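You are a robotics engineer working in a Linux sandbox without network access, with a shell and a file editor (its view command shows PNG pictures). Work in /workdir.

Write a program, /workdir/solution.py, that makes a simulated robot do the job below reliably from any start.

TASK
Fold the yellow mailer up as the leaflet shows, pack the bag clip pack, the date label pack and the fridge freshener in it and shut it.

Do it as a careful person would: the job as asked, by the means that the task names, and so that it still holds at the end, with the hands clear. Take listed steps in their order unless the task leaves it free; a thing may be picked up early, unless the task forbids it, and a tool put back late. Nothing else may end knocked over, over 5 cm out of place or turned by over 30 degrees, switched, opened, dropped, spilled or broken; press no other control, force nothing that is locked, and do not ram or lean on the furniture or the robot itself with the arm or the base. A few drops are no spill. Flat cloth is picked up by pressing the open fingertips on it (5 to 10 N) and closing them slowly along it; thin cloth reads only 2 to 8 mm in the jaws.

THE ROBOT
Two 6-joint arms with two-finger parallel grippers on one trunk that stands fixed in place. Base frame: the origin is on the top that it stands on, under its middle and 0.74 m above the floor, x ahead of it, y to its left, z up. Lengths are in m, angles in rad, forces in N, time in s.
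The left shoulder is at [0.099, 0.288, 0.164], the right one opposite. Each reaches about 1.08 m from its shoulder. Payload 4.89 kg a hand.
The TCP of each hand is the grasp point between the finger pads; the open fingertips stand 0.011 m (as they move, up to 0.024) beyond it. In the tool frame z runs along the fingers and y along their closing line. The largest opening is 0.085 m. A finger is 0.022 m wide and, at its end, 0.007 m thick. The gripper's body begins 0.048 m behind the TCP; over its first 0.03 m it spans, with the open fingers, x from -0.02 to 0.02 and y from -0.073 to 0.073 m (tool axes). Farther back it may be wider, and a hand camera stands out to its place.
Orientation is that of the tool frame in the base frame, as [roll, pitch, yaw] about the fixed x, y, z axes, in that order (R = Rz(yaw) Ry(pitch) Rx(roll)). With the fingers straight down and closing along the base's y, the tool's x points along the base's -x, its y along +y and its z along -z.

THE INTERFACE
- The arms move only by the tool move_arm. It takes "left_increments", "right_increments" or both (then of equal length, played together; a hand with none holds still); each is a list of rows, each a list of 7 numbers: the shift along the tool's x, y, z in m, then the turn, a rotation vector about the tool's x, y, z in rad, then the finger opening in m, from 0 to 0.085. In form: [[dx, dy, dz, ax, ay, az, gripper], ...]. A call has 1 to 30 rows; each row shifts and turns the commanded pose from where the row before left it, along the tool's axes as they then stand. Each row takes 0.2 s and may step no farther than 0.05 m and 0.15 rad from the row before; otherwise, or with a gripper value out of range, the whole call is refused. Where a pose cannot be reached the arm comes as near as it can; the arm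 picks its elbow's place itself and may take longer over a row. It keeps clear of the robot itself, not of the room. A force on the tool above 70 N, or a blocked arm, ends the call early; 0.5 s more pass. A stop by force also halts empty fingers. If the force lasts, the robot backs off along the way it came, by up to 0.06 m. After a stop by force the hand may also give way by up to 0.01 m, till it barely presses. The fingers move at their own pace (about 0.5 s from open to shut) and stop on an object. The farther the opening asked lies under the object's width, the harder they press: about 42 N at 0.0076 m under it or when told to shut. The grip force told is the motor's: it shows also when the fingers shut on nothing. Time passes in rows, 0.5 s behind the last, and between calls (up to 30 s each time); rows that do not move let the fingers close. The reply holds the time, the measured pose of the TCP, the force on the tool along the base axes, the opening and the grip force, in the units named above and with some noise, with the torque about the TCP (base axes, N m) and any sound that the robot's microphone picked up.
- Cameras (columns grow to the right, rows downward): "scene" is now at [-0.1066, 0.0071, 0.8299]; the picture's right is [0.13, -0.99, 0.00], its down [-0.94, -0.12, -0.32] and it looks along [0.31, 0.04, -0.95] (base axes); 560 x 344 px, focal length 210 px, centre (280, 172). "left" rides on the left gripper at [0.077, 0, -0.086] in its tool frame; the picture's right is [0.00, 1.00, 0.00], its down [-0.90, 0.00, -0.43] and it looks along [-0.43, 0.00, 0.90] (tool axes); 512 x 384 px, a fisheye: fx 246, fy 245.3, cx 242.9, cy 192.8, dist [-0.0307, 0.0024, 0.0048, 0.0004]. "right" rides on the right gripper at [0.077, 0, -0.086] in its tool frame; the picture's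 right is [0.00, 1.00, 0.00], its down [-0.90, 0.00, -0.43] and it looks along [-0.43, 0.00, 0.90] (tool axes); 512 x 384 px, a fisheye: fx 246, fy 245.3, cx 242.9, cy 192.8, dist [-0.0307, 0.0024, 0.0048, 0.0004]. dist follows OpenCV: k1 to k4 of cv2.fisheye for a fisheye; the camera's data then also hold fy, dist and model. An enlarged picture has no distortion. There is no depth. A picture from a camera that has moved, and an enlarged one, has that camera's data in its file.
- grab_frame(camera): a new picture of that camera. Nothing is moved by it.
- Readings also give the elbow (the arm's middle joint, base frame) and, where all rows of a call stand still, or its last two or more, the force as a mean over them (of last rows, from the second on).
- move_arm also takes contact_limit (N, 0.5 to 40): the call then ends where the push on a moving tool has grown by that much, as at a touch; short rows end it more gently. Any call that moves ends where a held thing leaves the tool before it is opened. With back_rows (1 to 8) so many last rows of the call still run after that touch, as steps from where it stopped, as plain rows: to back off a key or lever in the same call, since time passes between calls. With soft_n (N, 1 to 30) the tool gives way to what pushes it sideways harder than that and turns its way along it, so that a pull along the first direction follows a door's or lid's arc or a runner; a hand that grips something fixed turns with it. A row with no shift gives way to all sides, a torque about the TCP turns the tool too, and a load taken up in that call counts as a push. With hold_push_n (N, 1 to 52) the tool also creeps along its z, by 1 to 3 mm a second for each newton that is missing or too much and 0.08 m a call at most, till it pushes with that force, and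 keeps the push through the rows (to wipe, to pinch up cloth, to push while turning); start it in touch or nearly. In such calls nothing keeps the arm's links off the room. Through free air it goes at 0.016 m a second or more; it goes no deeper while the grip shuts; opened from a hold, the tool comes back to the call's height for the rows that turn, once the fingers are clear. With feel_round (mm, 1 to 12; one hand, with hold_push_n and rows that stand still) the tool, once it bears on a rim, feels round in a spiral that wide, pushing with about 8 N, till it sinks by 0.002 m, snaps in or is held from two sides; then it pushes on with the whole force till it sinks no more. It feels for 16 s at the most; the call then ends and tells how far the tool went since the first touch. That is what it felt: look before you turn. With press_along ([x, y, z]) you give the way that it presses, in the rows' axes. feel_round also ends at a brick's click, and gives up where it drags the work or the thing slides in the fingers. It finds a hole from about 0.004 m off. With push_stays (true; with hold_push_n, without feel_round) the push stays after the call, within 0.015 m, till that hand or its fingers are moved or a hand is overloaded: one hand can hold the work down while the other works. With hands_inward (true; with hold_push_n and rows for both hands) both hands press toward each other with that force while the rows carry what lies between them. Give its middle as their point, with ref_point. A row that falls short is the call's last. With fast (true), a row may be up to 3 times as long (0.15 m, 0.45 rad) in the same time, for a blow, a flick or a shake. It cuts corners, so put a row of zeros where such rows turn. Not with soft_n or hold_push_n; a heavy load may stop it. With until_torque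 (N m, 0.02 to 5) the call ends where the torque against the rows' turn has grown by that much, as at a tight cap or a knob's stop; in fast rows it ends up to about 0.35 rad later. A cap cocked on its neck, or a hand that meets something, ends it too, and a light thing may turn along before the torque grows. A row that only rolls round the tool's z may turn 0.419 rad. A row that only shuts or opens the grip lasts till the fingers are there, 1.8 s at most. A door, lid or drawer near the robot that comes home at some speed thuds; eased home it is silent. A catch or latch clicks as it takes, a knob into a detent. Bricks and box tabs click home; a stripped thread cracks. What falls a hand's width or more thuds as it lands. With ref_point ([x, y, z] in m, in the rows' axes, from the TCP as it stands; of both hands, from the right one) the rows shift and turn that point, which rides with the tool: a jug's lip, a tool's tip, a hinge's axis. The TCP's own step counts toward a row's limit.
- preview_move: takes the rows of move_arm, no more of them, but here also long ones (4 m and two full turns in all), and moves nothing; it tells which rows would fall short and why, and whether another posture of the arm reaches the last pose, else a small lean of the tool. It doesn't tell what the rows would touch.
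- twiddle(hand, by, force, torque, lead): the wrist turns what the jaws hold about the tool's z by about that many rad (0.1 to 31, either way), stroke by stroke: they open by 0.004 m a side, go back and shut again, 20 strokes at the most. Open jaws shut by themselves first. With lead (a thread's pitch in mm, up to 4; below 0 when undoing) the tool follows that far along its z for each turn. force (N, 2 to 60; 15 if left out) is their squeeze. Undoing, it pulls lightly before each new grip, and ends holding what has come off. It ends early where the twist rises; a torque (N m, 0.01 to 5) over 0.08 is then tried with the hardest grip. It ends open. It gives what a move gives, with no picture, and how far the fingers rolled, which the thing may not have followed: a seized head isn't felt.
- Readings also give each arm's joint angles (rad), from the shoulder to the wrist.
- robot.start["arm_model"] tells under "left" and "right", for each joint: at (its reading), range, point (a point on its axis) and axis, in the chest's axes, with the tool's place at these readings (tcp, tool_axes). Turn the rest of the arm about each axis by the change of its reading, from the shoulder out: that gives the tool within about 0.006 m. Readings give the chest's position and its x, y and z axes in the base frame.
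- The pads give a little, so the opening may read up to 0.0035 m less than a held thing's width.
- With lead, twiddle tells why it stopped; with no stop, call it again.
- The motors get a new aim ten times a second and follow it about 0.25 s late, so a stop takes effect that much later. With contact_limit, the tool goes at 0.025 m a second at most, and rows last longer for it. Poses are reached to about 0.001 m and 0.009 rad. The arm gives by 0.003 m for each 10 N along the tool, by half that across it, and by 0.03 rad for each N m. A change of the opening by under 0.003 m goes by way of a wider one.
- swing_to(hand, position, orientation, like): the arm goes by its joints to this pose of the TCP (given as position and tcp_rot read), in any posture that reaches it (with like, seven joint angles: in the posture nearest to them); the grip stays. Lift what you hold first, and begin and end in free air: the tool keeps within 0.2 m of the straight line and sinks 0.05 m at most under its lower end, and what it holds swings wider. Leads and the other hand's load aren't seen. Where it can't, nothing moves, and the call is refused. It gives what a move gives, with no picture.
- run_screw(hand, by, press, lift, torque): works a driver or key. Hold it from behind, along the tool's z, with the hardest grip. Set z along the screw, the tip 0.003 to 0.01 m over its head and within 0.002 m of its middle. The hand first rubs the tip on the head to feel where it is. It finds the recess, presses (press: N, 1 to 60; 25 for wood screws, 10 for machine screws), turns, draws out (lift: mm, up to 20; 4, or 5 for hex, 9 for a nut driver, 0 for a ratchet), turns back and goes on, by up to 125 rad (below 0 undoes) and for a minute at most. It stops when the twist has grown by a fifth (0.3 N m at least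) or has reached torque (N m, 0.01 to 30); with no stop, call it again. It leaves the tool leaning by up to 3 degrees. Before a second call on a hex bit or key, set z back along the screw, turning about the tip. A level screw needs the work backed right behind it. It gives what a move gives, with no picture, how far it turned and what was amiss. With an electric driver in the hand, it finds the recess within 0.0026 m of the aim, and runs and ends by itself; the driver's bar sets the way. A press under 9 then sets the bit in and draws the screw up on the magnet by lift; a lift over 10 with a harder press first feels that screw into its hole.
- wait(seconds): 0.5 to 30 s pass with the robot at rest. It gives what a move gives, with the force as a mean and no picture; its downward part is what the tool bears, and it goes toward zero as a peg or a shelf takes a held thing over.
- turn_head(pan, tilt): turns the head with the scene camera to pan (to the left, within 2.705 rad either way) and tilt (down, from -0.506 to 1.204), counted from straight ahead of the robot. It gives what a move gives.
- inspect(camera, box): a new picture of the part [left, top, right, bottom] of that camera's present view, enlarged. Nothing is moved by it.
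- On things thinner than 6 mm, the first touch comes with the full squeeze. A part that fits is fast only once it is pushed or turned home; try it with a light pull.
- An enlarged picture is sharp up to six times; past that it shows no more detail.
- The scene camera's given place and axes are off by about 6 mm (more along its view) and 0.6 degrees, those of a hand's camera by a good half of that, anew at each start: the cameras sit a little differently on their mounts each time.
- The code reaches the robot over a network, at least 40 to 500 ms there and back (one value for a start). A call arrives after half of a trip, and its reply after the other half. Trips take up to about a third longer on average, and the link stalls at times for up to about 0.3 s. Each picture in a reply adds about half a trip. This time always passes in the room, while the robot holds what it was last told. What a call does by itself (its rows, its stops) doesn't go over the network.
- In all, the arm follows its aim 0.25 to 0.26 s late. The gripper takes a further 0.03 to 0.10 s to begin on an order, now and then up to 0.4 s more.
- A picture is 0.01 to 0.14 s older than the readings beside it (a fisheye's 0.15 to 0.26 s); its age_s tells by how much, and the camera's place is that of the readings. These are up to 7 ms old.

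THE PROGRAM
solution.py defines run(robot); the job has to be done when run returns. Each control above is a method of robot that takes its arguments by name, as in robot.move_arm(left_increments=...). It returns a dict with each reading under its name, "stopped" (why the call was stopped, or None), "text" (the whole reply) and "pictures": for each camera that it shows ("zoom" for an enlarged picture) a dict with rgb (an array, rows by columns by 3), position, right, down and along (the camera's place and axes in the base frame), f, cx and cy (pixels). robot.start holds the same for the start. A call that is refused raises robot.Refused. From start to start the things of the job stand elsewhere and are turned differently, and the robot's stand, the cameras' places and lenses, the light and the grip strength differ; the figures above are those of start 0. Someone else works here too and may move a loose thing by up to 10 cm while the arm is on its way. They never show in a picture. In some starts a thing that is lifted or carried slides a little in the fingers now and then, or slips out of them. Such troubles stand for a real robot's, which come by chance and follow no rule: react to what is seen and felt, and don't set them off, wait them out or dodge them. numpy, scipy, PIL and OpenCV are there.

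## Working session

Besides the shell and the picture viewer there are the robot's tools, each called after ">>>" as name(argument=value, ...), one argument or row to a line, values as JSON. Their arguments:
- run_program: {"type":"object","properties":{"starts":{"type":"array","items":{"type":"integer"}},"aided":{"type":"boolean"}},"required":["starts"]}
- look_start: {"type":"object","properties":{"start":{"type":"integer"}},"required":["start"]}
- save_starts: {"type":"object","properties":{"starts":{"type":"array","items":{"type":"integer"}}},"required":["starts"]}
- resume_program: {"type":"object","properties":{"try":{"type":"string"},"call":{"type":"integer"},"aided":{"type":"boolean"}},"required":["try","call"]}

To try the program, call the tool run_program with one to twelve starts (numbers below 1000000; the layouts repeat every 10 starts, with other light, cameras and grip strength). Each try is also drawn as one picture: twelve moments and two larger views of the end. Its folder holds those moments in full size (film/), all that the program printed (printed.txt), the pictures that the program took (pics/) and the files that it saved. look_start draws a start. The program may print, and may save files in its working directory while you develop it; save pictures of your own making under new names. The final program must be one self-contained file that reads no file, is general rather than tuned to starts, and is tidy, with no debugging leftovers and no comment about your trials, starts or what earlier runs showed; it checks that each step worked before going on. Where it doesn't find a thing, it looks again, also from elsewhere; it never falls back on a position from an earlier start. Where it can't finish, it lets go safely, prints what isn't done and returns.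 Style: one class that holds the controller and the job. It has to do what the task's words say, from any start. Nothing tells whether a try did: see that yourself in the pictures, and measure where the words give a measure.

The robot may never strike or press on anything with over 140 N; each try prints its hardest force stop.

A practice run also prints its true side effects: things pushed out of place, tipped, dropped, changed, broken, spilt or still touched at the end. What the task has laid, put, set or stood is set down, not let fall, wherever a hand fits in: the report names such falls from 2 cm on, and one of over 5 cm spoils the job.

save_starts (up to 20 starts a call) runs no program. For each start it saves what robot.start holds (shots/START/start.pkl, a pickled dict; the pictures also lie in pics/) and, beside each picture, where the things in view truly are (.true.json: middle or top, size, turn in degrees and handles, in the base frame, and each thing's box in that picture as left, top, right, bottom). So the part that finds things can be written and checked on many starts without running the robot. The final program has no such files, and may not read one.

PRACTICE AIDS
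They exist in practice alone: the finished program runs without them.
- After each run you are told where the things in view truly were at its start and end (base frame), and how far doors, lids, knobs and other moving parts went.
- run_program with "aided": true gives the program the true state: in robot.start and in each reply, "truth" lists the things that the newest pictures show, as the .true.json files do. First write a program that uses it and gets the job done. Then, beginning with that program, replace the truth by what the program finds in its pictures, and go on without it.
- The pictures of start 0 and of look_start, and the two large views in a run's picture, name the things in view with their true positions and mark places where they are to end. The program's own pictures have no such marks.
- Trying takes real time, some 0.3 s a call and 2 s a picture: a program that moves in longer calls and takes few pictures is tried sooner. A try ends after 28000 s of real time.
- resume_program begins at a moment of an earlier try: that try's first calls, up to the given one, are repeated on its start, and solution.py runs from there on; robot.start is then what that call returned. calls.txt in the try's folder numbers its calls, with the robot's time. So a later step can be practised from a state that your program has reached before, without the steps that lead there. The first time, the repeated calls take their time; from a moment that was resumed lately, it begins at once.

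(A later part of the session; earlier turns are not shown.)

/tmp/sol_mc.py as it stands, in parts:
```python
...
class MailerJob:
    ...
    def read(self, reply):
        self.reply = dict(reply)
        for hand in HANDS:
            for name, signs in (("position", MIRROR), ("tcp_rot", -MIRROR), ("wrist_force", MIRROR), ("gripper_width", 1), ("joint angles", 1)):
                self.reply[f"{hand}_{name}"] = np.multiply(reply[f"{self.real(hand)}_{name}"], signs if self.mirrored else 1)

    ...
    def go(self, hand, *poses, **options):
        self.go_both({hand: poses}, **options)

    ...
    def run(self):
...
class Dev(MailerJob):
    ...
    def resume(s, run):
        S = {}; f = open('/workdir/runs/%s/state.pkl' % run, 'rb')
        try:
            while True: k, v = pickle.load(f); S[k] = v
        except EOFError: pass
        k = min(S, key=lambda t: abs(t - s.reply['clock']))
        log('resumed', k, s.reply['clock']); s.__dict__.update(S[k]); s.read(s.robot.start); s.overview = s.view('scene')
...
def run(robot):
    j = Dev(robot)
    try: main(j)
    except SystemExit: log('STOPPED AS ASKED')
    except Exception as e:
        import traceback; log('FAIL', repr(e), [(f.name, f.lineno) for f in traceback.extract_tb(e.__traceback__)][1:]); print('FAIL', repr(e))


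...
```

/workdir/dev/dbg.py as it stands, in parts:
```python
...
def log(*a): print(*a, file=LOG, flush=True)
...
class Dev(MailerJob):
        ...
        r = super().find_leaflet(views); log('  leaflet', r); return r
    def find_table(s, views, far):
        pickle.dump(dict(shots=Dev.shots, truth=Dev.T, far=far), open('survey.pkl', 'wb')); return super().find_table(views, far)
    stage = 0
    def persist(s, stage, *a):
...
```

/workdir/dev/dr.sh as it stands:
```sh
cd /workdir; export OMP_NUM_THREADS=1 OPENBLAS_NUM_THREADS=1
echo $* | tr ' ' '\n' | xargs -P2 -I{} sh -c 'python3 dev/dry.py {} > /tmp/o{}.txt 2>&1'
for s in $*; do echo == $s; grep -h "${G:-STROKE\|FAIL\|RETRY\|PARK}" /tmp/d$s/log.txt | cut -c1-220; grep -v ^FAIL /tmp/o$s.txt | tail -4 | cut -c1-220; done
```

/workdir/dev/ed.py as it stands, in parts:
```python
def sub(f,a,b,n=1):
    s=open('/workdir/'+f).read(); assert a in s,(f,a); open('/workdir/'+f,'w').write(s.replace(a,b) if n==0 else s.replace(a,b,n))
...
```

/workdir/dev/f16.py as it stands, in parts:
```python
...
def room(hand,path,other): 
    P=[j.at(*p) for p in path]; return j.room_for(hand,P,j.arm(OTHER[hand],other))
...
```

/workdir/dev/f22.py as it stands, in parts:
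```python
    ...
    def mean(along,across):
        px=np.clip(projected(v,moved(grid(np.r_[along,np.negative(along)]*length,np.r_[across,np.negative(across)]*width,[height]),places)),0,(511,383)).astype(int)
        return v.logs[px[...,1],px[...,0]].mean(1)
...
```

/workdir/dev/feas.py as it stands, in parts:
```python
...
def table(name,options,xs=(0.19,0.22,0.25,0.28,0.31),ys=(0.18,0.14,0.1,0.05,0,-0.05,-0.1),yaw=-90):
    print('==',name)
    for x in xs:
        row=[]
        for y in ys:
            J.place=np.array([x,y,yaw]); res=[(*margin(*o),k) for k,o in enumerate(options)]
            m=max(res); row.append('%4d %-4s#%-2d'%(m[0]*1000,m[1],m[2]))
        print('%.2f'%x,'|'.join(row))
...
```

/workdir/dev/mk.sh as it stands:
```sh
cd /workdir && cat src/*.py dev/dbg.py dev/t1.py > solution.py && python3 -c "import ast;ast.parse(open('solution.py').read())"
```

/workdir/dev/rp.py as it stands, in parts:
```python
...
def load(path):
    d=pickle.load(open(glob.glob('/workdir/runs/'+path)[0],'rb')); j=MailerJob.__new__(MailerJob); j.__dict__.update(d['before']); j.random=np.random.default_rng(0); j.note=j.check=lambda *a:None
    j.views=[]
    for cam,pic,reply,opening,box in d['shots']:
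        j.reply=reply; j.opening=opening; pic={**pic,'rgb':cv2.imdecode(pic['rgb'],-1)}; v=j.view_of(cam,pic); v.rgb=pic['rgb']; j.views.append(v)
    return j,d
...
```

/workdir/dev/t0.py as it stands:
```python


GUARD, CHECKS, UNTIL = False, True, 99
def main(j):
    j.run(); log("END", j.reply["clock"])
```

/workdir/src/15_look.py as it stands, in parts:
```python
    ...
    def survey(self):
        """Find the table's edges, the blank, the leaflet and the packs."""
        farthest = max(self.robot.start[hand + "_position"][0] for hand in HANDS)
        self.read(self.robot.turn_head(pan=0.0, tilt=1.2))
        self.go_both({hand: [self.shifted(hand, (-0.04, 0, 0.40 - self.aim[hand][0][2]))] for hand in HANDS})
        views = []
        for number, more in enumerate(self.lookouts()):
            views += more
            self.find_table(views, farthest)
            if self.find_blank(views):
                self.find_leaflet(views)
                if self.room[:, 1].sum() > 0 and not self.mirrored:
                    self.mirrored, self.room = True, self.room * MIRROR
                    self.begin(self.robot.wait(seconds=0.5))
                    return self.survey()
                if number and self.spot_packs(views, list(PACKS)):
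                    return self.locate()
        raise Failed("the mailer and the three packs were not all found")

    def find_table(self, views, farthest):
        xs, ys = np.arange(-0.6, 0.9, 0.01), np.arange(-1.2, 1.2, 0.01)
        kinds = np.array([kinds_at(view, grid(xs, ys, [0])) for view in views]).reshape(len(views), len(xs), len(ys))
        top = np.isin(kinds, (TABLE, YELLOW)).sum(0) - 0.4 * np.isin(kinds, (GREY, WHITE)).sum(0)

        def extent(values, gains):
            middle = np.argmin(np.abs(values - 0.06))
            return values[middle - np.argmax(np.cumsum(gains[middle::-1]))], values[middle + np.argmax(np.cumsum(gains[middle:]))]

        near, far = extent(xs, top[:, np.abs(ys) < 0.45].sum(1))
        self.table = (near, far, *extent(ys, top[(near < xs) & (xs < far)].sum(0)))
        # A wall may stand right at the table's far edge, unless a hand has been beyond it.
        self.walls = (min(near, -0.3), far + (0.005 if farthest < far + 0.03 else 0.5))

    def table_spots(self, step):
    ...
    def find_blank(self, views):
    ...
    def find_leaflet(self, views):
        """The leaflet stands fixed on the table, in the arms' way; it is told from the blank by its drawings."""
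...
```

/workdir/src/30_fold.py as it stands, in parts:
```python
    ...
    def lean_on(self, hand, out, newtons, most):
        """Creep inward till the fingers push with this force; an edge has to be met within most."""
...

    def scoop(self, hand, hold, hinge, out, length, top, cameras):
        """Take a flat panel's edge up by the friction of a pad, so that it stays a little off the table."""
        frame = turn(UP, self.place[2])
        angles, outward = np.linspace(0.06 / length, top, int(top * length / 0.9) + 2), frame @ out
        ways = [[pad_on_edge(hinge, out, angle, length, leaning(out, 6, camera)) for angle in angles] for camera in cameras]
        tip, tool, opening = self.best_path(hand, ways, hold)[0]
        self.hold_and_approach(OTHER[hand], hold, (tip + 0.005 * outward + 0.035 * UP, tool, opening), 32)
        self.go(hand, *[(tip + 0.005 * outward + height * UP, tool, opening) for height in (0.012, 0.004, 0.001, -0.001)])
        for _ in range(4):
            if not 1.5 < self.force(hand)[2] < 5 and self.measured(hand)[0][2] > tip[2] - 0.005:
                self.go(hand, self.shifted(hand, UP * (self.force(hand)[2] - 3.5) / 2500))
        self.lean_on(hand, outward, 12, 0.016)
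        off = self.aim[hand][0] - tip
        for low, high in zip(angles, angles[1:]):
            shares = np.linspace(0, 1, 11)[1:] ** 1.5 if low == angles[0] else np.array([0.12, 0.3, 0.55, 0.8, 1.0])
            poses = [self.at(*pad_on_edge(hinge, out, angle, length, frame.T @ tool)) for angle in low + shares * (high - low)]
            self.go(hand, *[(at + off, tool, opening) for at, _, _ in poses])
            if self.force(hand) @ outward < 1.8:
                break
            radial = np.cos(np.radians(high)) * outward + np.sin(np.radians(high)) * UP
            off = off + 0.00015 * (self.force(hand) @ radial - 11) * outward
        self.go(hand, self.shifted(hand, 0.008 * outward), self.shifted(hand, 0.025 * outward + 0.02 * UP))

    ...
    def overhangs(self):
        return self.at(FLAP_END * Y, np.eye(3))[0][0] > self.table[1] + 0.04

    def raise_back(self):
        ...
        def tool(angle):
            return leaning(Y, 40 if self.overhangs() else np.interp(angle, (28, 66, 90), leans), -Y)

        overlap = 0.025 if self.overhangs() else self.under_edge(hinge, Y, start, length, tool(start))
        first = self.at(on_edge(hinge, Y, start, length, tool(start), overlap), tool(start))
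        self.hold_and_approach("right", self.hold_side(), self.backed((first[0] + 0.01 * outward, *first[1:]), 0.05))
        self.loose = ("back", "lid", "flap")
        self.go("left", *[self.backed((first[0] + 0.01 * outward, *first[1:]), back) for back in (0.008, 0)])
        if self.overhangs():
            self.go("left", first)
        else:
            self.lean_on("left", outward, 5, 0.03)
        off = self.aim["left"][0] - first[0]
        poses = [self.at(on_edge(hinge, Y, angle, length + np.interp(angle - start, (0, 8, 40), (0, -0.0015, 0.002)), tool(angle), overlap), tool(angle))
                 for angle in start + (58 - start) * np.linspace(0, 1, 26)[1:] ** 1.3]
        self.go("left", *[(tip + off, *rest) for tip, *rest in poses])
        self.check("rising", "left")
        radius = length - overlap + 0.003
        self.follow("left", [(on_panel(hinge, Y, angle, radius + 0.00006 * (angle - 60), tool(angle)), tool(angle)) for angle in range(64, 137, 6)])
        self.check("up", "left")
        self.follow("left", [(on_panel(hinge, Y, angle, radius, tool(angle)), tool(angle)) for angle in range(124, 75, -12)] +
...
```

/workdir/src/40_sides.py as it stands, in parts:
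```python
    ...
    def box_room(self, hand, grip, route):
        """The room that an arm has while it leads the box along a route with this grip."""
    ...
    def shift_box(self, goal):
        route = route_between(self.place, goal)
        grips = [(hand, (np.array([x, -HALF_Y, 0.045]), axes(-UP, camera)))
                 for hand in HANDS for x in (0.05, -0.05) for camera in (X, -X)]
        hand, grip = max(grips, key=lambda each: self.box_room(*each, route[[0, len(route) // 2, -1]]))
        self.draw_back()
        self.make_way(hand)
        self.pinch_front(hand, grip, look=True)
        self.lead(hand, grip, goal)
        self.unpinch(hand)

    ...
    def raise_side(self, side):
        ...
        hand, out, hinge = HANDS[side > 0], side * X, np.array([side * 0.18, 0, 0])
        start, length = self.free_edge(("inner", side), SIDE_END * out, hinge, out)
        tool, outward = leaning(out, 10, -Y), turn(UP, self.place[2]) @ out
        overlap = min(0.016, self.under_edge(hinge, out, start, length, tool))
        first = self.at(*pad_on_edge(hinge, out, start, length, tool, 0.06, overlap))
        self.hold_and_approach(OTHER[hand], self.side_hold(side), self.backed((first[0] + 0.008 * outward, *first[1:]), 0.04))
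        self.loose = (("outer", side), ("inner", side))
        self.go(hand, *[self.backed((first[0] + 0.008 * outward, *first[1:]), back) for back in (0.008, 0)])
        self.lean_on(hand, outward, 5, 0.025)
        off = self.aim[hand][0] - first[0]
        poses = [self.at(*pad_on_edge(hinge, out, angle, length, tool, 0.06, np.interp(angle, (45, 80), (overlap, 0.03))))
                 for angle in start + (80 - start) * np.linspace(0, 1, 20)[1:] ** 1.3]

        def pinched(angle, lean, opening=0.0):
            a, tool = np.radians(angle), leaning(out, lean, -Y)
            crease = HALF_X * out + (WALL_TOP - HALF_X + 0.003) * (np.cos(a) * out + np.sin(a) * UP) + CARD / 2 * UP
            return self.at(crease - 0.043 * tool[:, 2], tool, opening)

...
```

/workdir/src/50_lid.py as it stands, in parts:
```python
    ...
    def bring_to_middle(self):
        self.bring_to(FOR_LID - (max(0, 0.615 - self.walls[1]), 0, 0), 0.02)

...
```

```bash
cd /workdir && cat > dev/e1.py <<'E'
from ed import *
sub('src/40_sides.py', '''        self.lean_on(hand, outward, 5, 0.025)
''', '''        self.meet_edge(hand, first, outward, start < 20)
''')
sub('src/30_fold.py', '''        if self.overhangs():
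            self.go("left", first)
        else:
            self.lean_on("left", outward, 5, 0.03)
''', '''        self.meet_edge("left", first, outward, start < 15 and not self.overhangs())
''')
sub('src/30_fold.py', '''    def scoop(self, hand''', '''    def meet_edge(self, hand, pose, out, low):
        """Come up to a panel's edge: by feel where it lies low; one that stands higher gives way and cannot be felt."""
        if low:
            self.lean_on(hand, out, 5, 0.028)
        else:
            self.go(hand, pose)

    def scoop(self, hand''')
sub('src/50_lid.py', 'FOR_LID - (max(0, 0.615 - self.walls[1]), 0, 0)', 'FOR_LID - (np.clip(0.615 - self.walls[1], 0, 0.04), 0, 0)')
sub('src/15_look.py', '''            self.find_table(views, farthest)
            if self.find_blank(views):
                self.find_leaflet(views)
''', '''            self.find_table(views)
            found = self.find_blank(views)
            if found:
                self.find_leaflet(views)
            self.allow_for_walls(farthest)
            if found:
''')
sub('src/15_look.py', 'def find_table(self, views, farthest):', 'def find_table(self, views):')
sub('src/15_look.py', '''        # A wall may stand right at the table's far edge, unless a hand has been beyond it.
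        self.walls = (min(near, -0.3), far + (0.005 if farthest < far + 0.03 else 0.5))
''', '''
    def allow_for_walls(self, farthest):
        """A wall may stand right at the table's far edge, unless a hand has been beyond it or the leaflet faces that way."""
        near, far = self.table[:2]
        is_open = farthest > far + 0.03 or (len(self.room) and self.room[:, 0].mean() < (near + far) / 2)
        self.walls = (min(near, -0.3), far + (0.5 if is_open else 0.005))
''')
sub('src/30_fold.py', '''for x in (0.05, -0.05) for camera in (X, -X)]
        hand, grip = max(grips, key=lambda each: self.box_room(*each, route[[0, len(route) // 2, -1]]))
''', '''for x in (0.05, -0.05, 0.072, -0.072) for camera in (X, -X)]
        rooms = [self.box_room(*each, route[[0, len(route) // 2, -1]]) for each in grips]
        hand, grip = grips[np.argmax([room if abs(grip[0][0]) < 0.06 else min(room, 0.004) for room, (_, grip) in zip(rooms, grips)])]
''')
sub('dev/dbg.py', '''    def find_table(s, views, far):
        pickle.dump(dict(shots=Dev.shots, truth=Dev.T, far=far), open('survey.pkl', 'wb')); return super().find_table(views, far)
''', '''    def allow_for_walls(s, far):
        pickle.dump(dict(shots=Dev.shots, truth=Dev.T, far=far), open('survey.pkl', 'wb')); super().allow_for_walls(far); log('  WALLS', np.round(s.table, 2), np.round(s.walls, 2), far, s.room.mean(0) if len(s.room) else None)
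''')
E
(cd dev && python3 e1.py) && sed -n '/def survey/,/def find_table/p' src/15_look.py && sh dev/cn.sh 084_start68 559.4; grep -n " 5\(59\|60\)\.[0-9] s " runs/084_start68/calls.txt; cat dev/tr.py; python3 - <<'E'
import pickle,glob,numpy as np
for f in sorted(glob.glob('/workdir/runs/08[24]_start*/looks/001_*.pkl')):
    b=pickle.load(open(f,'rb'))['before']; print(f.split('/')[3][-2:],np.round(b['table'][:2],2),round(b['walls'][1],2),round(b['room'][:,0].mean(),2) if len(b['room']) else None,end=' | ')
E
```

```text
269:269 559.4 s move_arm
270:270 559.7 s inspect
271:271 560.4 s grab_frame


GUARD, CHECKS, UNTIL = False, True, 99
def main(j):
    j.resume('066_start%d' % START); j.run(); log('END', j.reply['clock'])
50 [-0.26  0.39] 0.89 -0.18 | 51 [-0.26  0.34] 0.84 -0.18 | 52 [-0.26  0.39] 0.89 -0.17 | 53 [-0.26  0.39] 0.89 -0.16 | 54 [-0.26  0.39] 0.89 -0.18 | 55 [-0.08  0.63] 0.64 0.44 | 56 [-0.08  0.63] 0.64 0.49 | 57 [-0.13  0.58] 0.59 0.36 | 58 [-0.09  0.63] 0.64 0.46 | 59 [-0.27  0.34] 0.84 -0.17 | 60 [-0.24  0.39] 0.89 -0.17 | 61 [-0.26  0.34] 0.84 -0.2 | 62 [-0.26  0.4 ] 0.9 -0.17 | 63 [-0.26  0.4 ] 0.9 -0.16 | 64 [-0.32  0.39] 0.4 -0.18 | 65 [-0.08  0.63] 0.64 0.44 | 66 [-0.08  0.64] 0.65 0.49 | 67 [-0.14  0.58] 0.59 0.35 | 68 [-0.09  0.64] 0.65 0.46 | 69 [-0.25  0.34] 0.84 -0.17 | Traceback (most recent call last):
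  File "/workdir/dev/e1.py", line 40, in <module>
    sub('src/30_fold.py', '''for x in (0.05, -0.05) for camera in (X, -X)]
    ~~~^^^^^^^^^^^^^^^^^^^^^^^^^^^^^^^^^^^^^^^^^^^^^^^^^^^^^^^^^^^^^^^^^^^
            hand, grip = max(grips, key=lambda each: self.box_room(*each, route[[0, len(route) // 2, -1]]))
            ^^^^^^^^^^^^^^^^^^^^^^^^^^^^^^^^^^^^^^^^^^^^^^^^^^^^^^^^^^^^^^^^^^^^^^^^^^^^^^^^^^^^^^^^^^^^^^^
    ...<2 lines>...
            hand, grip = grips[np.argmax([room if abs(grip[0][0]) < 0.06 else min(room, 0.004) for room, (_, grip) in zip(rooms, grips)])]
            ^^^^^^^^^^^^^^^^^^^^^^^^^^^^^^^^^^^^^^^^^^^^^^^^^^^^^^^^^^^^^^^^^^^^^^^^^^^^^^^^^^^^^^^^^^^^^^^^^^^^^^^^^^^^^^^^^^^^^^^^^^^^^^
    ''')
    ^^^^
  File "/workdir/dev/ed.py", line 2, in sub
    s=open('/workdir/'+f).read(); assert a in s,(f,a); open('/workdir/'+f,'w').write(s.replace(a,b) if n==0 else s.replace(a,b,n))
                                         ^^^^^^
AssertionError: ('src/30_fold.py', 'for x in (0.05, -0.05) for camera in (X, -X)]\n        hand, grip = max(grips, key=lambda each: self.box_room(*each, route[[0, len(route) // 2, -1]]))\n')
```

```bash
cd /workdir && python3 - <<'E'
s=open('dev/e1.py').read()
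s='from ed import *\n'+s[s.index("sub('src/30_fold.py', '''for x in (0.05"):].replace("src/30_fold.py","src/40_sides.py")
open('dev/e1.py','w').write(s)
E
(cd dev && python3 e1.py) && sed -n '/def survey/,/def find_table/p' src/15_look.py; grep -n "meet_edge" src/*; cat > dev/t1.py <<'E'


GUARD, CHECKS, UNTIL = False, True, 4
def main(j):
    j.resume('084_start68'); j.run(); log('END', j.reply['clock'])
E
sh dev/mk.sh
```

```text
    def survey(self):
        """Find the table's edges, the blank, the leaflet and the packs."""
        farthest = max(self.robot.start[hand + "_position"][0] for hand in HANDS)
        self.read(self.robot.turn_head(pan=0.0, tilt=1.2))
        self.go_both({hand: [self.shifted(hand, (-0.04, 0, 0.40 - self.aim[hand][0][2]))] for hand in HANDS})
        views = []
        for number, more in enumerate(self.lookouts()):
            views += more
            self.find_table(views)
            found = self.find_blank(views)
            if found:
                self.find_leaflet(views)
            self.allow_for_walls(farthest)
            if found:
                if self.room[:, 1].sum() > 0 and not self.mirrored:
                    self.mirrored, self.room = True, self.room * MIRROR
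                    self.begin(self.robot.wait(seconds=0.5))
                    return self.survey()
                if number and self.spot_packs(views, list(PACKS)):
                    return self.locate()
        raise Failed("the mailer and the three packs were not all found")

    def find_table(self, views):
src/30_fold.py:79:    def meet_edge(self, hand, pose, out, low):
src/30_fold.py:163:        self.meet_edge("left", first, outward, start < 15 and not self.overhangs())
src/40_sides.py:101:        self.meet_edge(hand, first, outward, start < 20)
```

>>> resume_program(
  try="084_start68",
  call=269,
)

```text
start 68: the program ran to its end; ended at 671 s after 59 calls; force stops 1, the hardest at 70 N; side effects: none; picture: runs/085_start68/film.png
truly, at the start (base frame, m): yellow mailer middle [0.179, -0.065, 0.002], turned -111.0 degrees; bag clip pack middle [0.041, 0.141, 0.009], turned -61.0 degrees; yellow mailer inside top [0.183, -0.067, 0.003], turned -111.0 degrees; date label pack middle [0.154, 0.31, 0.008], turned -151.0 degrees; fridge freshener middle [0.196, -0.426, 0.009], turned 176.0 degrees; mailer leaflet middle [0.444, -0.553, 0.133], turned -101.0 degrees; yellow mailer right lid wing middle [0.307, -0.244, 0.002], turned to 0.0 degrees (shut 90.0, open 0.0); yellow mailer tuck flap middle [0.433, -0.165, 0.002], turned to -0.0 degrees (shut 90.0, open 0.0); yellow mailer lid middle [0.351, -0.133, 0.002], turned to -0.0 degrees (shut 90.0, open 0.0); yellow mailer right back ear middle [0.219, -0.215, 0.002], turned to 0.0 degrees (shut 90.0, open 0.0); yellow mailer left lid wing middle [0.394, -0.022, 0.002], turned to 0.0 degrees (shut 90.0, open 0.0); yellow mailer left back ear middle [0.31, 0.018,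 0.002], turned to 0.0 degrees (shut 90.0, open 0.0); yellow mailer back wall middle [0.266, -0.099, 0.002], turned to -0.0 degrees (shut 90.0, open 0.0); yellow mailer left inner wall middle [0.259, 0.138, 0.002], turned to 0.0 degrees (shut 90.0, open 0.0); yellow mailer left wall top middle [0.245, 0.102, 0.002], turned to 0.0 degrees (shut 90.0, open 0.0); yellow mailer left outer wall middle [0.23, 0.065, 0.002], turned to -0.0 degrees (shut 90.0, open 0.0)
truly, at the end (base frame, m): yellow mailer middle [0.275, 0.151, 0.002], turned -98.0 degrees; bag clip pack middle [-0.027, 0.139, 0.009], turned 180.0 degrees; yellow mailer inside top [0.279, 0.151, 0.003], turned -98.0 degrees; date label pack middle [0.421, 0.399, 0.008], turned -135.0 degrees; fridge freshener middle [0.196, -0.426, 0.009], turned 176.0 degrees; yellow mailer left lid wing middle [0.343, 0.262, 0.129], turned to -9.3 degrees (shut 90.0, open 0.0); yellow mailer right lid wing middle [0.308, 0.027, 0.128], turned to 0.1 degrees (shut 90.0, open 0.0); yellow mailer left back ear middle [0.347, 0.268, 0.037], turned to 1.7 degrees (shut 90.0, open 0.0); yellow mailer right wall top middle [0.262, 0.052, 0.075], turned to 79.3 degrees (shut 90.0, open 0.0); yellow mailer left wall top middle [0.299, 0.329, 0.002], turned to 0.0 degrees (shut 90.0, open 0.0); yellow mailer left inner wall middle [0.304, 0.368, 0.002], turned to -0.0 degrees (shut 90.0, open 0.0); yellow mailer left outer wall middle [0.294, 0.29, 0.002], turned to 0.2 degrees (shut 90.0, open 0.0); yellow mailer right front ear middle [0.227, 0.057, 0.039], turned to 89.5 degrees (shut 90.0, open 0.0); yellow mailer right inner wall middle [0.263, 0.056, 0.04], turned to 100.0 degrees (shut 90.0, open 0.0); yellow mailer right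 outer wall middle [0.262, 0.049, 0.038], turned to 89.7 degrees (shut 90.0, open 0.0); yellow mailer left front ear middle [0.224, 0.283, 0.035], turned to -19.4 degrees (shut 90.0, open 0.0)
truly, parts that move: yellow mailer right lid wing turns from 90 (shut) to 0 (open) degrees: 0 at the start, 0 to 0.1 on the way, 0.1 at the end; yellow mailer tuck flap turns from 90 (shut) to 0 (open) degrees: -0 at the start, -0 to 11.3 on the way, 1.2 at the end; yellow mailer lid turns from 90 (shut) to 0 (open) degrees: -0 at the start, -0.1 to 35.4 on the way, 14.2 at the end; yellow mailer right back ear turns from 90 (shut) to 0 (open) degrees: 0 at the start, -11.5 to 152.9 on the way, 89.5 at the end; yellow mailer left lid wing turns from 90 (shut) to 0 (open) degrees: 0 at the start, -20.7 to 0.2 on the way, -9.3 at the end; yellow mailer left back ear turns from 90 (shut) to 0 (open) degrees: 0 at the start, -11.5 to 1.7 on the way, 1.7 at the end; yellow mailer back wall turns from 90 (shut) to 0 (open) degrees: -0 at the start, -0 to 143.3 on the way, 89.8 at the end; yellow mailer left inner wall turns from 90 (shut) to 0 (open) degrees: 0 at the start, 0 to 0.1 on the way, -0 at the end
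```

```bash
cd /workdir && cp dev/t0.py dev/t1.py && sh dev/mk.sh && G="FAIL\|RETRY\|NOWAY\|END" sh dev/dr.sh 4 7 | cut -c1-150
```

```text
== 4
END 1005.6
  tight 359.4 ['send', 'release'] (np.float64(0.002), 'other', 'right')
The mailer is folded, packed and shut.
clock 1005.6 calls 494 cpu 30.0 [  0.235   0.    -90.   ] {}
== 7
END 995.6
  tight 974.0 ['send', 'lower_lid'] (np.float64(-0.002), 'mast', 'left')
  tight 979.4 ['send', 'lower_lid'] (np.float64(0.001), 'mast', 'left')
The mailer is folded, packed and shut.
clock 995.6 calls 492 cpu 16.9 [  0.205   0.    -90.   ] {}
```

>>> run_program(
  starts=[70,71,72,73,74,75,76,77,78,79],
)

```text
start 70: the program ran to its end; ended at 1049 s after 564 calls; force stops 0; side effects: none; picture: runs/086_start70/film.png
truly, at the start (base frame, m): yellow mailer middle [0.229, 0.067, 0.002], turned 110.0 degrees; bag clip pack middle [0.227, -0.279, 0.009], turned 176.0 degrees; yellow mailer inside top [0.226, 0.066, 0.003], turned 110.0 degrees; date label pack middle [0.047, -0.17, 0.008], turned 105.0 degrees; yellow mailer left front ear middle [0.358, -0.019, 0.002], turned to -0.0 degrees (shut 90.0, open 0.0); yellow mailer left inner wall middle [0.304, -0.139, 0.002], turned to 0.0 degrees (shut 90.0, open 0.0); yellow mailer left wall top middle [0.291, -0.102, 0.002], turned to 0.0 degrees (shut 90.0, open 0.0); yellow mailer left outer wall middle [0.277, -0.065, 0.002], turned to -0.0 degrees (shut 90.0, open 0.0); yellow mailer front wall middle [0.316, 0.099, 0.002], turned to -0.0 degrees (shut 90.0, open 0.0)
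truly, at the end (base frame, m): 
truly, parts that move: yellow mailer left front ear turns from 90 (shut) to 0 (open) degrees: -0 at the start, -41.1 to 154.3 on the way, 89.5 at the end; yellow mailer left inner wall turns from 90 (shut) to 0 (open) degrees: 0 at the start, -0.1 to 130.8 on the way, 98.1 at the end; yellow mailer left wall top turns from 90 (shut) to 0 (open) degrees: 0 at the start, -1.1 to 85.2 on the way, 81.2 at the end; yellow mailer left outer wall turns from 90 (shut) to 0 (open) degrees: -0 at the start, -1.3 to 90.4 on the way, 89.7 at the end; yellow mailer front wall turns from 90 (shut) to 0 (open) degrees: -0 at the start, -0 to 150.9 on the way, 89.2 at the end; yellow mailer left back ear turns from 90 (shut) to 0 (open) degrees: 0 at the start, -13.2 to 150.5 on the way, 89.5 at the end; yellow mailer left lid wing turns from 90 (shut) to 0 (open) degrees: 0 at the start, -0.1 to 166.8 on the way, 89.2 at the end; yellow mailer tuck flap turns from 90 (shut) to 0 (open) degrees: -0 at the start, -0.7 to 114.4 on the way, 89.9 at the end
The mailer is folded, packed and shut.

start 71: the program ran to its end; ended at 1001 s after 550 calls; force stops 0; side effects: none; picture: runs/086_start71/film.png
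truly, at the start (base frame, m): yellow mailer middle [0.169, 0.082, 0.002], turned 64.0 degrees; bag clip pack middle [0.133, -0.245, 0.009], turned 42.0 degrees; yellow mailer inside top [0.165, 0.084, 0.003], turned 64.0 degrees; date label pack middle [0.262, -0.181, 0.008], turned 174.0 degrees; fridge freshener middle [0.259, 0.447, 0.009], turned -126.0 degrees; yellow mailer front wall middle [0.253, 0.042, 0.002], turned to -0.0 degrees (shut 90.0, open 0.0)
truly, at the end (base frame, m): 
truly, parts that move: yellow mailer front wall turns from 90 (shut) to 0 (open) degrees: -0 at the start, -0 to 150.6 on the way, 89.2 at the end; yellow mailer left front ear turns from 90 (shut) to 0 (open) degrees: -0 at the start, -40 to 154.2 on the way, 89.5 at the end; yellow mailer right inner wall turns from 90 (shut) to 0 (open) degrees: 0 at the start, -0.1 to 136.7 on the way, 94.9 at the end; yellow mailer right wall top turns from 90 (shut) to 0 (open) degrees: 0 at the start, -0.7 to 85.9 on the way, 84.5 at the end; yellow mailer left wall top turns from 90 (shut) to 0 (open) degrees: 0 at the start, -0.9 to 81.8 on the way, 80.9 at the end; yellow mailer left inner wall turns from 90 (shut) to 0 (open) degrees: 0 at the start, 0 to 130 on the way, 98.5 at the end; yellow mailer left outer wall turns from 90 (shut) to 0 (open) degrees: -0 at the start, -2.2 to 90.4 on the way, 89.7 at the end; yellow mailer left back ear turns from 90 (shut) to 0 (open) degrees: 0 at the start, -12.6 to 150.9 on the way, 89.5 at the end
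The mailer is folded, packed and shut.

start 72: the program ran to its end; ended at 1289 s after 691 calls; force stops 0; side effects: none; picture: runs/086_start72/film.png
truly, at the start (base frame, m): yellow mailer middle [0.201, -0.021, 0.002], turned 77.0 degrees; bag clip pack middle [0.32, -0.263, 0.009], turned 91.0 degrees; yellow mailer inside top [0.197, -0.02, 0.003], turned 77.0 degrees; date label pack middle [0.007, -0.228, 0.008], turned 171.0 degrees; fridge freshener middle [0.165, 0.285, 0.009], turned -110.0 degrees; yellow mailer right front ear middle [0.319, 0.08, 0.002], turned to -0.0 degrees (shut 90.0, open 0.0); yellow mailer right inner wall middle [0.25, 0.192, 0.002], turned to 0.0 degrees (shut 90.0, open 0.0); yellow mailer right wall top middle [0.242, 0.154, 0.002], turned to 0.0 degrees (shut 90.0, open 0.0); yellow mailer front wall middle [0.292, -0.042, 0.002], turned to -0.0 degrees (shut 90.0, open 0.0); yellow mailer right outer wall middle [0.233, 0.115, 0.002], turned to -0.0 degrees (shut 90.0, open 0.0); yellow mailer left front ear middle [0.262, -0.164, 0.002], turned to -0.0 degrees (shut 90.0, open 0.0)
truly, at the end (base frame, m): yellow mailer middle [0.238, 0.0, 0.002], turned -91.0 degrees
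truly, parts that move: yellow mailer right front ear turns from 90 (shut) to 0 (open) degrees: -0 at the start, -42 to 153.9 on the way, 89.5 at the end; yellow mailer right inner wall turns from 90 (shut) to 0 (open) degrees: 0 at the start, -0.4 to 136.5 on the way, 95.1 at the end; yellow mailer right wall top turns from 90 (shut) to 0 (open) degrees: 0 at the start, -0.7 to 85.9 on the way, 84.3 at the end; yellow mailer front wall turns from 90 (shut) to 0 (open) degrees: -0 at the start, -0.1 to 151.1 on the way, 89.2 at the end; yellow mailer right outer wall turns from 90 (shut) to 0 (open) degrees: -0 at the start, -0.1 to 90.4 on the way, 89.6 at the end; yellow mailer left front ear turns from 90 (shut) to 0 (open) degrees: -0 at the start, -42 to 152.9 on the way, 89.5 at the end; yellow mailer left lid wing turns from 90 (shut) to 0 (open) degrees: 0 at the start, -0.1 to 167.5 on the way, 89.2 at the end; yellow mailer left back ear turns from 90 (shut) to 0 (open) degrees: 0 at the start, -11.7 to 153.2 on the way, 89.5 at the end
The mailer is folded, packed and shut.

start 73: the program ran to its end; ended at 912 s after 537 calls; force stops 0; side effects: none; picture: runs/086_start73/film.png
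truly, at the start (base frame, m): yellow mailer middle [0.232, 0.069, 0.002], turned 76.0 degrees; bag clip pack middle [0.182, -0.338, 0.009], turned -71.0 degrees; yellow mailer inside top [0.228, 0.07, 0.003], turned 76.0 degrees; date label pack middle [0.053, -0.198, 0.008], turned -74.0 degrees; fridge freshener middle [0.287, 0.451, 0.009], turned 50.0 degrees; yellow mailer left front ear middle [0.291, -0.074, 0.002], turned to -0.0 degrees (shut 90.0, open 0.0); yellow mailer front wall middle [0.322, 0.047, 0.002], turned to -0.0 degrees (shut 90.0, open 0.0); yellow mailer right front ear middle [0.351, 0.169, 0.002], turned to -0.0 degrees (shut 90.0, open 0.0); yellow mailer left outer wall middle [0.198, -0.067, 0.002], turned to -0.0 degrees (shut 90.0, open 0.0); yellow mailer left wall top middle [0.189, -0.106, 0.002], turned to 0.0 degrees (shut 90.0, open 0.0); yellow mailer left inner wall middle [0.18, -0.144, 0.002], turned to 0.0 degrees (shut 90.0, open 0.0)
truly, at the end (base frame, m): yellow mailer middle [0.24, -0.002, 0.002], turned -90.0 degrees
truly, parts that move: yellow mailer left front ear turns from 90 (shut) to 0 (open) degrees: -0 at the start, -39.4 to 152.7 on the way, 89.5 at the end; yellow mailer front wall turns from 90 (shut) to 0 (open) degrees: -0 at the start, -0 to 150.5 on the way, 89.2 at the end; yellow mailer right front ear turns from 90 (shut) to 0 (open) degrees: -0 at the start, -39.4 to 155.3 on the way, 89.5 at the end; yellow mailer left outer wall turns from 90 (shut) to 0 (open) degrees: -0 at the start, -1.1 to 90.4 on the way, 89.7 at the end; yellow mailer left wall top turns from 90 (shut) to 0 (open) degrees: 0 at the start, -1 to 84.2 on the way, 80.4 at the end; yellow mailer left inner wall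 turns from 90 (shut) to 0 (open) degrees: 0 at the start, 0 to 130.4 on the way, 98.9 at the end; yellow mailer right inner wall turns from 90 (shut) to 0 (open) degrees: 0 at the start, -0.2 to 136.3 on the way, 95 at the end; yellow mailer right wall top turns from 90 (shut) to 0 (open) degrees: 0 at the start, -1.1 to 85.8 on the way, 84.4 at the end
The mailer is folded, packed and shut.

start 74: the program ran to its end; ended at 1030 s after 577 calls; force stops 1, the hardest at 70 N; side effects: none; picture: runs/086_start74/film.png
truly, at the start (base frame, m): yellow mailer middle [0.188, 0.16, 0.002], turned 107.0 degrees; bag clip pack middle [0.087, -0.101, 0.009], turned 25.0 degrees; yellow mailer inside top [0.184, 0.159, 0.003], turned 107.0 degrees; date label pack middle [0.105, -0.245, 0.008], turned -137.0 degrees; fridge freshener middle [0.279, 0.497, 0.009], turned 130.0 degrees; yellow mailer left front ear middle [0.313, 0.068, 0.002], turned to -0.0 degrees (shut 90.0, open 0.0); yellow mailer left wall top middle [0.242, -0.011, 0.002], turned to 0.0 degrees (shut 90.0, open 0.0); yellow mailer left inner wall middle [0.254, -0.049, 0.002], turned to 0.0 degrees (shut 90.0, open 0.0); yellow mailer left outer wall middle [0.23, 0.027, 0.002], turned to -0.0 degrees (shut 90.0, open 0.0); yellow mailer front wall middle [0.277, 0.188, 0.002], turned to -0.0 degrees (shut 90.0, open 0.0); yellow mailer left back ear middle [0.138, 0.013, 0.002], turned to 0.0 degrees (shut 90.0, open 0.0); yellow mailer right front ear middle [0.238, 0.307, 0.002], turned to -0.0 degrees (shut 90.0, open 0.0); yellow mailer back wall middle [0.099, 0.133, 0.002], turned to -0.0 degrees (shut 90.0, open 0.0)
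truly, at the end (base frame, m): 
truly, parts that move: yellow mailer left front ear turns from 90 (shut) to 0 (open) degrees: -0 at the start, -42.6 to 152.9 on the way, 89.5 at the end; yellow mailer left wall top turns from 90 (shut) to 0 (open) degrees: 0 at the start, -0.9 to 85 on the way, 81.9 at the end; yellow mailer left inner wall turns from 90 (shut) to 0 (open) degrees: 0 at the start, 0 to 132.1 on the way, 97.5 at the end; yellow mailer left outer wall turns from 90 (shut) to 0 (open) degrees: -0 at the start, -1.6 to 90.5 on the way, 89.7 at the end; yellow mailer front wall turns from 90 (shut) to 0 (open) degrees: -0 at the start, -0 to 151.3 on the way, 86.2 at the end; yellow mailer left back ear turns from 90 (shut) to 0 (open) degrees: 0 at the start, -11.8 to 150.3 on the way, 89.5 at the end; yellow mailer right front ear turns from 90 (shut) to 0 (open) degrees: -0 at the start, -42.6 to 155.9 on the way, 89.5 at the end; yellow mailer back wall turns from 90 (shut) to 0 (open) degrees: -0 at the start, -0 to 143.5 on the way, 91 at the end
The mailer is folded, packed and shut.

start 75: the program ran to its end; ended at 970 s after 533 calls; force stops 1, the hardest at 70 N; side effects: none; picture: runs/086_start75/film.png
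truly, at the start (base frame, m): yellow mailer middle [0.193, -0.019, 0.002], turned -72.0 degrees; bag clip pack middle [0.088, 0.272, 0.009], turned -177.0 degrees; yellow mailer inside top [0.197, -0.018, 0.003], turned -72.0 degrees; date label pack middle [0.251, 0.233, 0.008], turned -133.0 degrees; fridge freshener middle [0.109, -0.266, 0.009], turned -61.0 degrees; yellow mailer right lid wing middle [0.405, -0.077, 0.002], turned to 0.0 degrees (shut 90.0, open 0.0); yellow mailer tuck flap middle [0.453, 0.063, 0.002], turned to -0.0 degrees (shut 90.0, open 0.0); yellow mailer lid middle [0.369, 0.037, 0.002], turned to -0.0 degrees (shut 90.0, open 0.0); yellow mailer right back ear middle [0.318, -0.111, 0.002], turned to 0.0 degrees (shut 90.0, open 0.0); yellow mailer back wall middle [0.282, 0.009, 0.002], turned to -0.0 degrees (shut 90.0, open 0.0); yellow mailer left lid wing middle [0.333, 0.15, 0.002], turned to 0.0 degrees (shut 90.0, open 0.0); yellow mailer right wall top middle [0.248, -0.19, 0.002], turned to 0.0 degrees (shut 90.0, open 0.0); yellow mailer right outer wall middle [0.236, -0.152, 0.002], turned to -0.0 degrees (shut 90.0, open 0.0); yellow mailer right inner wall middle [0.26, -0.228, 0.002], turned to 0.0 degrees (shut 90.0, open 0.0); mailer leaflet middle [0.427, -0.448, 0.133], turned -101.0 degrees
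truly, at the end (base frame, m): mailer leaflet middle [0.427, -0.448, 0.133], turned -101.0 degrees
truly, parts that move: yellow mailer right lid wing turns from 90 (shut) to 0 (open) degrees: 0 at the start, 0 to 171.4 on the way, 89.2 at the end; yellow mailer tuck flap turns from 90 (shut) to 0 (open) degrees: -0 at the start, -1.5 to 110.3 on the way, 89.7 at the end; yellow mailer lid turns from 90 (shut) to 0 (open) degrees: -0 at the start, -35 to 89.9 on the way, 89.9 at the end; yellow mailer right back ear turns from 90 (shut) to 0 (open) degrees: 0 at the start, -12.4 to 151.3 on the way, 89.5 at the end; yellow mailer back wall turns from 90 (shut) to 0 (open) degrees: -0 at the start, -0.1 to 143.7 on the way, 91 at the end; yellow mailer left lid wing turns from 90 (shut) to 0 (open) degrees: 0 at the start, -21.9 to 172 on the way, 89.2 at the end; yellow mailer right wall top turns from 90 (shut) to 0 (open) degrees: 0 at the start, -1.3 to 85.4 on the way, 83.7 at the end; yellow mailer right outer wall turns from 90 (shut) to 0 (open) degrees: -0 at the start, -1.1 to 90.4 on the way, 89.7 at the end
The mailer is folded, packed and shut.

start 76: the program ran to its end; ended at 888 s after 516 calls; force stops 0; side effects: none; picture: runs/086_start76/film.png
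truly, at the start (base frame, m): yellow mailer middle [0.17, -0.064, 0.002], turned -115.0 degrees; bag clip pack middle [0.002, 0.188, 0.009], turned -103.0 degrees; yellow mailer inside top [0.173, -0.065, 0.003], turned -115.0 degrees; date label pack middle [0.151, 0.232, 0.008], turned -128.0 degrees; fridge freshener middle [0.231, -0.327, 0.009], turned -81.0 degrees; mailer leaflet middle [0.469, -0.49, 0.133], turned -102.0 degrees; yellow mailer tuck flap middle [0.416, -0.179, 0.002], turned to -0.0 degrees (shut 90.0, open 0.0); yellow mailer lid middle [0.337, -0.142, 0.002], turned to -0.0 degrees (shut 90.0, open 0.0); yellow mailer right lid wing middle [0.286, -0.249, 0.002], turned to 0.0 degrees (shut 90.0, open 0.0); yellow mailer left lid wing middle [0.387, -0.033, 0.002], turned to 0.0 degrees (shut 90.0, open 0.0); yellow mailer left inner wall middle [0.262, 0.135, 0.002], turned to 0.0 degrees (shut 90.0, open 0.0); yellow mailer left back ear middle [0.305, 0.011, 0.002], turned to 0.0 degrees (shut 90.0, open 0.0); yellow mailer back wall middle [0.254, -0.103, 0.002], turned to -0.0 degrees (shut 90.0, open 0.0); yellow mailer left wall top middle [0.246, 0.099, 0.002], turned to 0.0 degrees (shut 90.0, open 0.0); yellow mailer right back ear middle [0.2, -0.216, 0.002], turned to 0.0 degrees (shut 90.0, open 0.0)
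truly, at the end (base frame, m): mailer leaflet middle [0.469, -0.49, 0.133], turned -102.0 degrees
truly, parts that move: yellow mailer tuck flap turns from 90 (shut) to 0 (open) degrees: -0 at the start, -0.9 to 111 on the way, 89.8 at the end; yellow mailer lid turns from 90 (shut) to 0 (open) degrees: -0 at the start, -35.7 to 89.8 on the way, 89.8 at the end; yellow mailer right lid wing turns from 90 (shut) to 0 (open) degrees: 0 at the start, 0 to 168.4 on the way, 89.2 at the end; yellow mailer left lid wing turns from 90 (shut) to 0 (open) degrees: 0 at the start, -22 to 171.4 on the way, 89.2 at the end; yellow mailer left inner wall turns from 90 (shut) to 0 (open) degrees: 0 at the start, 0 to 136.7 on the way, 97.3 at the end; yellow mailer left back ear turns from 90 (shut) to 0 (open) degrees: 0 at the start, -12.9 to 155.5 on the way, 89.5 at the end; yellow mailer back wall turns from 90 (shut) to 0 (open) degrees: -0 at the start, -0.1 to 143.9 on the way, 91 at the end; yellow mailer left wall top turns from 90 (shut) to 0 (open) degrees: 0 at the start, -1.2 to 83.7 on the way, 82.1 at the end
The mailer is folded, packed and shut.

start 77: the program ran to its end; ended at 936 s after 539 calls; force stops 0; side effects: none; picture: runs/086_start77/film.png
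truly, at the start (base frame, m): yellow mailer middle [0.038, -0.175, 0.002], turned -93.0 degrees; bag clip pack middle [0.198, 0.066, 0.009], turned -108.0 degrees; yellow mailer inside top [0.042, -0.175, 0.003], turned -93.0 degrees; date label pack middle [0.177, 0.257, 0.008], turned 135.0 degrees; mailer leaflet middle [0.343, -0.623, 0.133], turned -104.0 degrees; yellow mailer tuck flap middle [0.309, -0.191, 0.002], turned to -0.0 degrees (shut 90.0, open 0.0); yellow mailer right lid wing middle [0.214, -0.305, 0.002], turned to 0.0 degrees (shut 90.0, open 0.0); yellow mailer left lid wing middle [0.228, -0.067, 0.002], turned to 0.0 degrees (shut 90.0, open 0.0); yellow mailer lid middle [0.222, -0.186, 0.002], turned to -0.0 degrees (shut 90.0, open 0.0); yellow mailer right back ear middle [0.122, -0.305, 0.002], turned to 0.0 degrees (shut 90.0, open 0.0); yellow mailer left back ear middle [0.137, -0.055, 0.002], turned to 0.0 degrees (shut 90.0, open 0.0)
truly, at the end (base frame, m): yellow mailer middle [0.221, 0.003, 0.002], turned -90.0 degrees; mailer leaflet middle [0.343, -0.623, 0.133], turned -104.0 degrees
truly, parts that move: yellow mailer tuck flap turns from 90 (shut) to 0 (open) degrees: -0 at the start, -0.8 to 117.6 on the way, 88.7 at the end; yellow mailer right lid wing turns from 90 (shut) to 0 (open) degrees: 0 at the start, 0 to 165 on the way, 89.2 at the end; yellow mailer left lid wing turns from 90 (shut) to 0 (open) degrees: 0 at the start, -21.1 to 171.1 on the way, 89.2 at the end; yellow mailer lid turns from 90 (shut) to 0 (open) degrees: -0 at the start, -35.1 to 91 on the way, 91 at the end; yellow mailer right back ear turns from 90 (shut) to 0 (open) degrees: 0 at the start, -10.8 to 151.4 on the way, 89.5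 at the end; yellow mailer left back ear turns from 90 (shut) to 0 (open) degrees: 0 at the start, -10.8 to 159.6 on the way, 89.5 at the end; yellow mailer left inner wall turns from 90 (shut) to 0 (open) degrees: 0 at the start, -0.1 to 136.7 on the way, 94.8 at the end; yellow mailer left wall top turns from 90 (shut) to 0 (open) degrees: 0 at the start, -1.3 to 86.1 on the way, 84.6 at the end
The mailer is folded, packed and shut.

start 78: the program ran to its end; ended at 870 s after 506 calls; force stops 0; side effects: none; picture: runs/086_start78/film.png
truly, at the start (base frame, m): yellow mailer middle [0.179, -0.065, 0.002], turned -111.0 degrees; bag clip pack middle [0.041, 0.141, 0.009], turned -61.0 degrees; yellow mailer inside top [0.183, -0.067, 0.003], turned -111.0 degrees; date label pack middle [0.154, 0.31, 0.008], turned -151.0 degrees; fridge freshener middle [0.196, -0.426, 0.009], turned 176.0 degrees; yellow mailer tuck flap middle [0.433, -0.165, 0.002], turned to -0.0 degrees (shut 90.0, open 0.0); yellow mailer right lid wing middle [0.307, -0.244, 0.002], turned to 0.0 degrees (shut 90.0, open 0.0); yellow mailer lid middle [0.351, -0.133, 0.002], turned to -0.0 degrees (shut 90.0, open 0.0); mailer leaflet middle [0.444, -0.553, 0.133], turned -101.0 degrees; yellow mailer left lid wing middle [0.394, -0.022, 0.002], turned to 0.0 degrees (shut 90.0, open 0.0); yellow mailer right back ear middle [0.219, -0.215, 0.002], turned to 0.0 degrees (shut 90.0, open 0.0); yellow mailer back wall middle [0.266, -0.099, 0.002], turned to -0.0 degrees (shut 90.0, open 0.0); yellow mailer left back ear middle [0.31, 0.018, 0.002], turned to 0.0 degrees (shut 90.0, open 0.0); yellow mailer left inner wall middle [0.259, 0.138, 0.002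], turned to 0.0 degrees (shut 90.0, open 0.0); yellow mailer left wall top middle [0.245, 0.102, 0.002], turned to 0.0 degrees (shut 90.0, open 0.0); yellow mailer left outer wall middle [0.23, 0.065, 0.002], turned to -0.0 degrees (shut 90.0, open 0.0)
truly, at the end (base frame, m): mailer leaflet middle [0.444, -0.553, 0.133], turned -101.0 degrees
truly, parts that move: yellow mailer tuck flap turns from 90 (shut) to 0 (open) degrees: -0 at the start, -1.7 to 113.6 on the way, 89.3 at the end; yellow mailer right lid wing turns from 90 (shut) to 0 (open) degrees: 0 at the start, 0 to 171.6 on the way, 89.2 at the end; yellow mailer lid turns from 90 (shut) to 0 (open) degrees: -0 at the start, -34 to 90.4 on the way, 90.4 at the end; yellow mailer left lid wing turns from 90 (shut) to 0 (open) degrees: 0 at the start, -22.4 to 163.6 on the way, 89.2 at the end; yellow mailer right back ear turns from 90 (shut) to 0 (open) degrees: 0 at the start, -11.7 to 153.3 on the way, 89.5 at the end; yellow mailer back wall turns from 90 (shut) to 0 (open) degrees: -0 at the start, -0.1 to 143.4 on the way, 91 at the end; yellow mailer left back ear turns from 90 (shut) to 0 (open) degrees: 0 at the start, -11.7 to 157.7 on the way, 89.5 at the end; yellow mailer left inner wall turns from 90 (shut) to 0 (open) degrees: 0 at the start, 0 to 136.3 on the way, 95.5 at the end
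The mailer is folded, packed and shut.

start 79: the program ran to its end; ended at 273 s after 62 calls; force stops 0; side effects: none; picture: runs/086_start79/film.png
truly, at the start (base frame, m): yellow mailer middle [0.202, -0.008, 0.002], turned 101.0 degrees; bag clip pack middle [0.078, -0.279, 0.009], turned 113.0 degrees; yellow mailer inside top [0.198, -0.009, 0.003], turned 101.0 degrees; date label pack middle [0.217, -0.344, 0.008], turned 121.0 degrees; fridge freshener middle [0.183, 0.369, 0.009], turned 88.0 degrees; yellow mailer front wall middle [0.293, 0.009, 0.002], turned to -0.0 degrees (shut 90.0, open 0.0); yellow mailer right front ear middle [0.269, 0.132, 0.002], turned to -0.0 degrees (shut 90.0, open 0.0); yellow mailer left front ear middle [0.315, -0.114, 0.002], turned to -0.0 degrees (shut 90.0, open 0.0)
truly, at the end (base frame, m): yellow mailer middle [0.202, -0.008, 0.002], turned 101.0 degrees; bag clip pack middle [0.078, -0.279, 0.009], turned 113.0 degrees; yellow mailer inside top [0.198, -0.009, 0.003], turned 101.0 degrees; date label pack middle [0.162, -0.407, 0.008], turned 125.0 degrees; fridge freshener middle [0.183, 0.369, 0.009], turned 88.0 degrees
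truly, parts that move: yellow mailer front wall turns from 90 (shut) to 0 (open) degrees: -0 at the start, -0 to -0 on the way, -0 at the end; yellow mailer right front ear turns from 90 (shut) to 0 (open) degrees: -0 at the start, -0 to -0 on the way, -0 at the end; yellow mailer left front ear turns from 90 (shut) to 0 (open) degrees: -0 at the start, -0 to -0 on the way, -0 at the end; yellow mailer left inner wall turns from 90 (shut) to 0 (open) degrees: 0 at the start, 0 to 0 on the way, 0 at the end; yellow mailer left wall top turns from 90 (shut) to 0 (open) degrees: 0 at the start, 0 to 0 on the way, 0 at the end; yellow mailer left outer wall turns from 90 (shut) to 0 (open) degrees: -0 at the start, -0 to -0 on the way, -0 at the end; yellow mailer left back ear turns from 90 (shut) to 0 (open) degrees: 0 at the start, 0 to 0 on the way, 0 at the end; yellow mailer left lid wing turns from 90 (shut) to 0 (open) degrees: 0 at the start, 0 to 0 on the way, 0 at the end
Not done: laying the blank out, the front wall, the back wall, the first side wall, bending the lid back, the second side wall, packing the date label pack, packing the fridge freshener, packing the bag clip pack, shutting the lid (no hand can get at the date label pack).
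```

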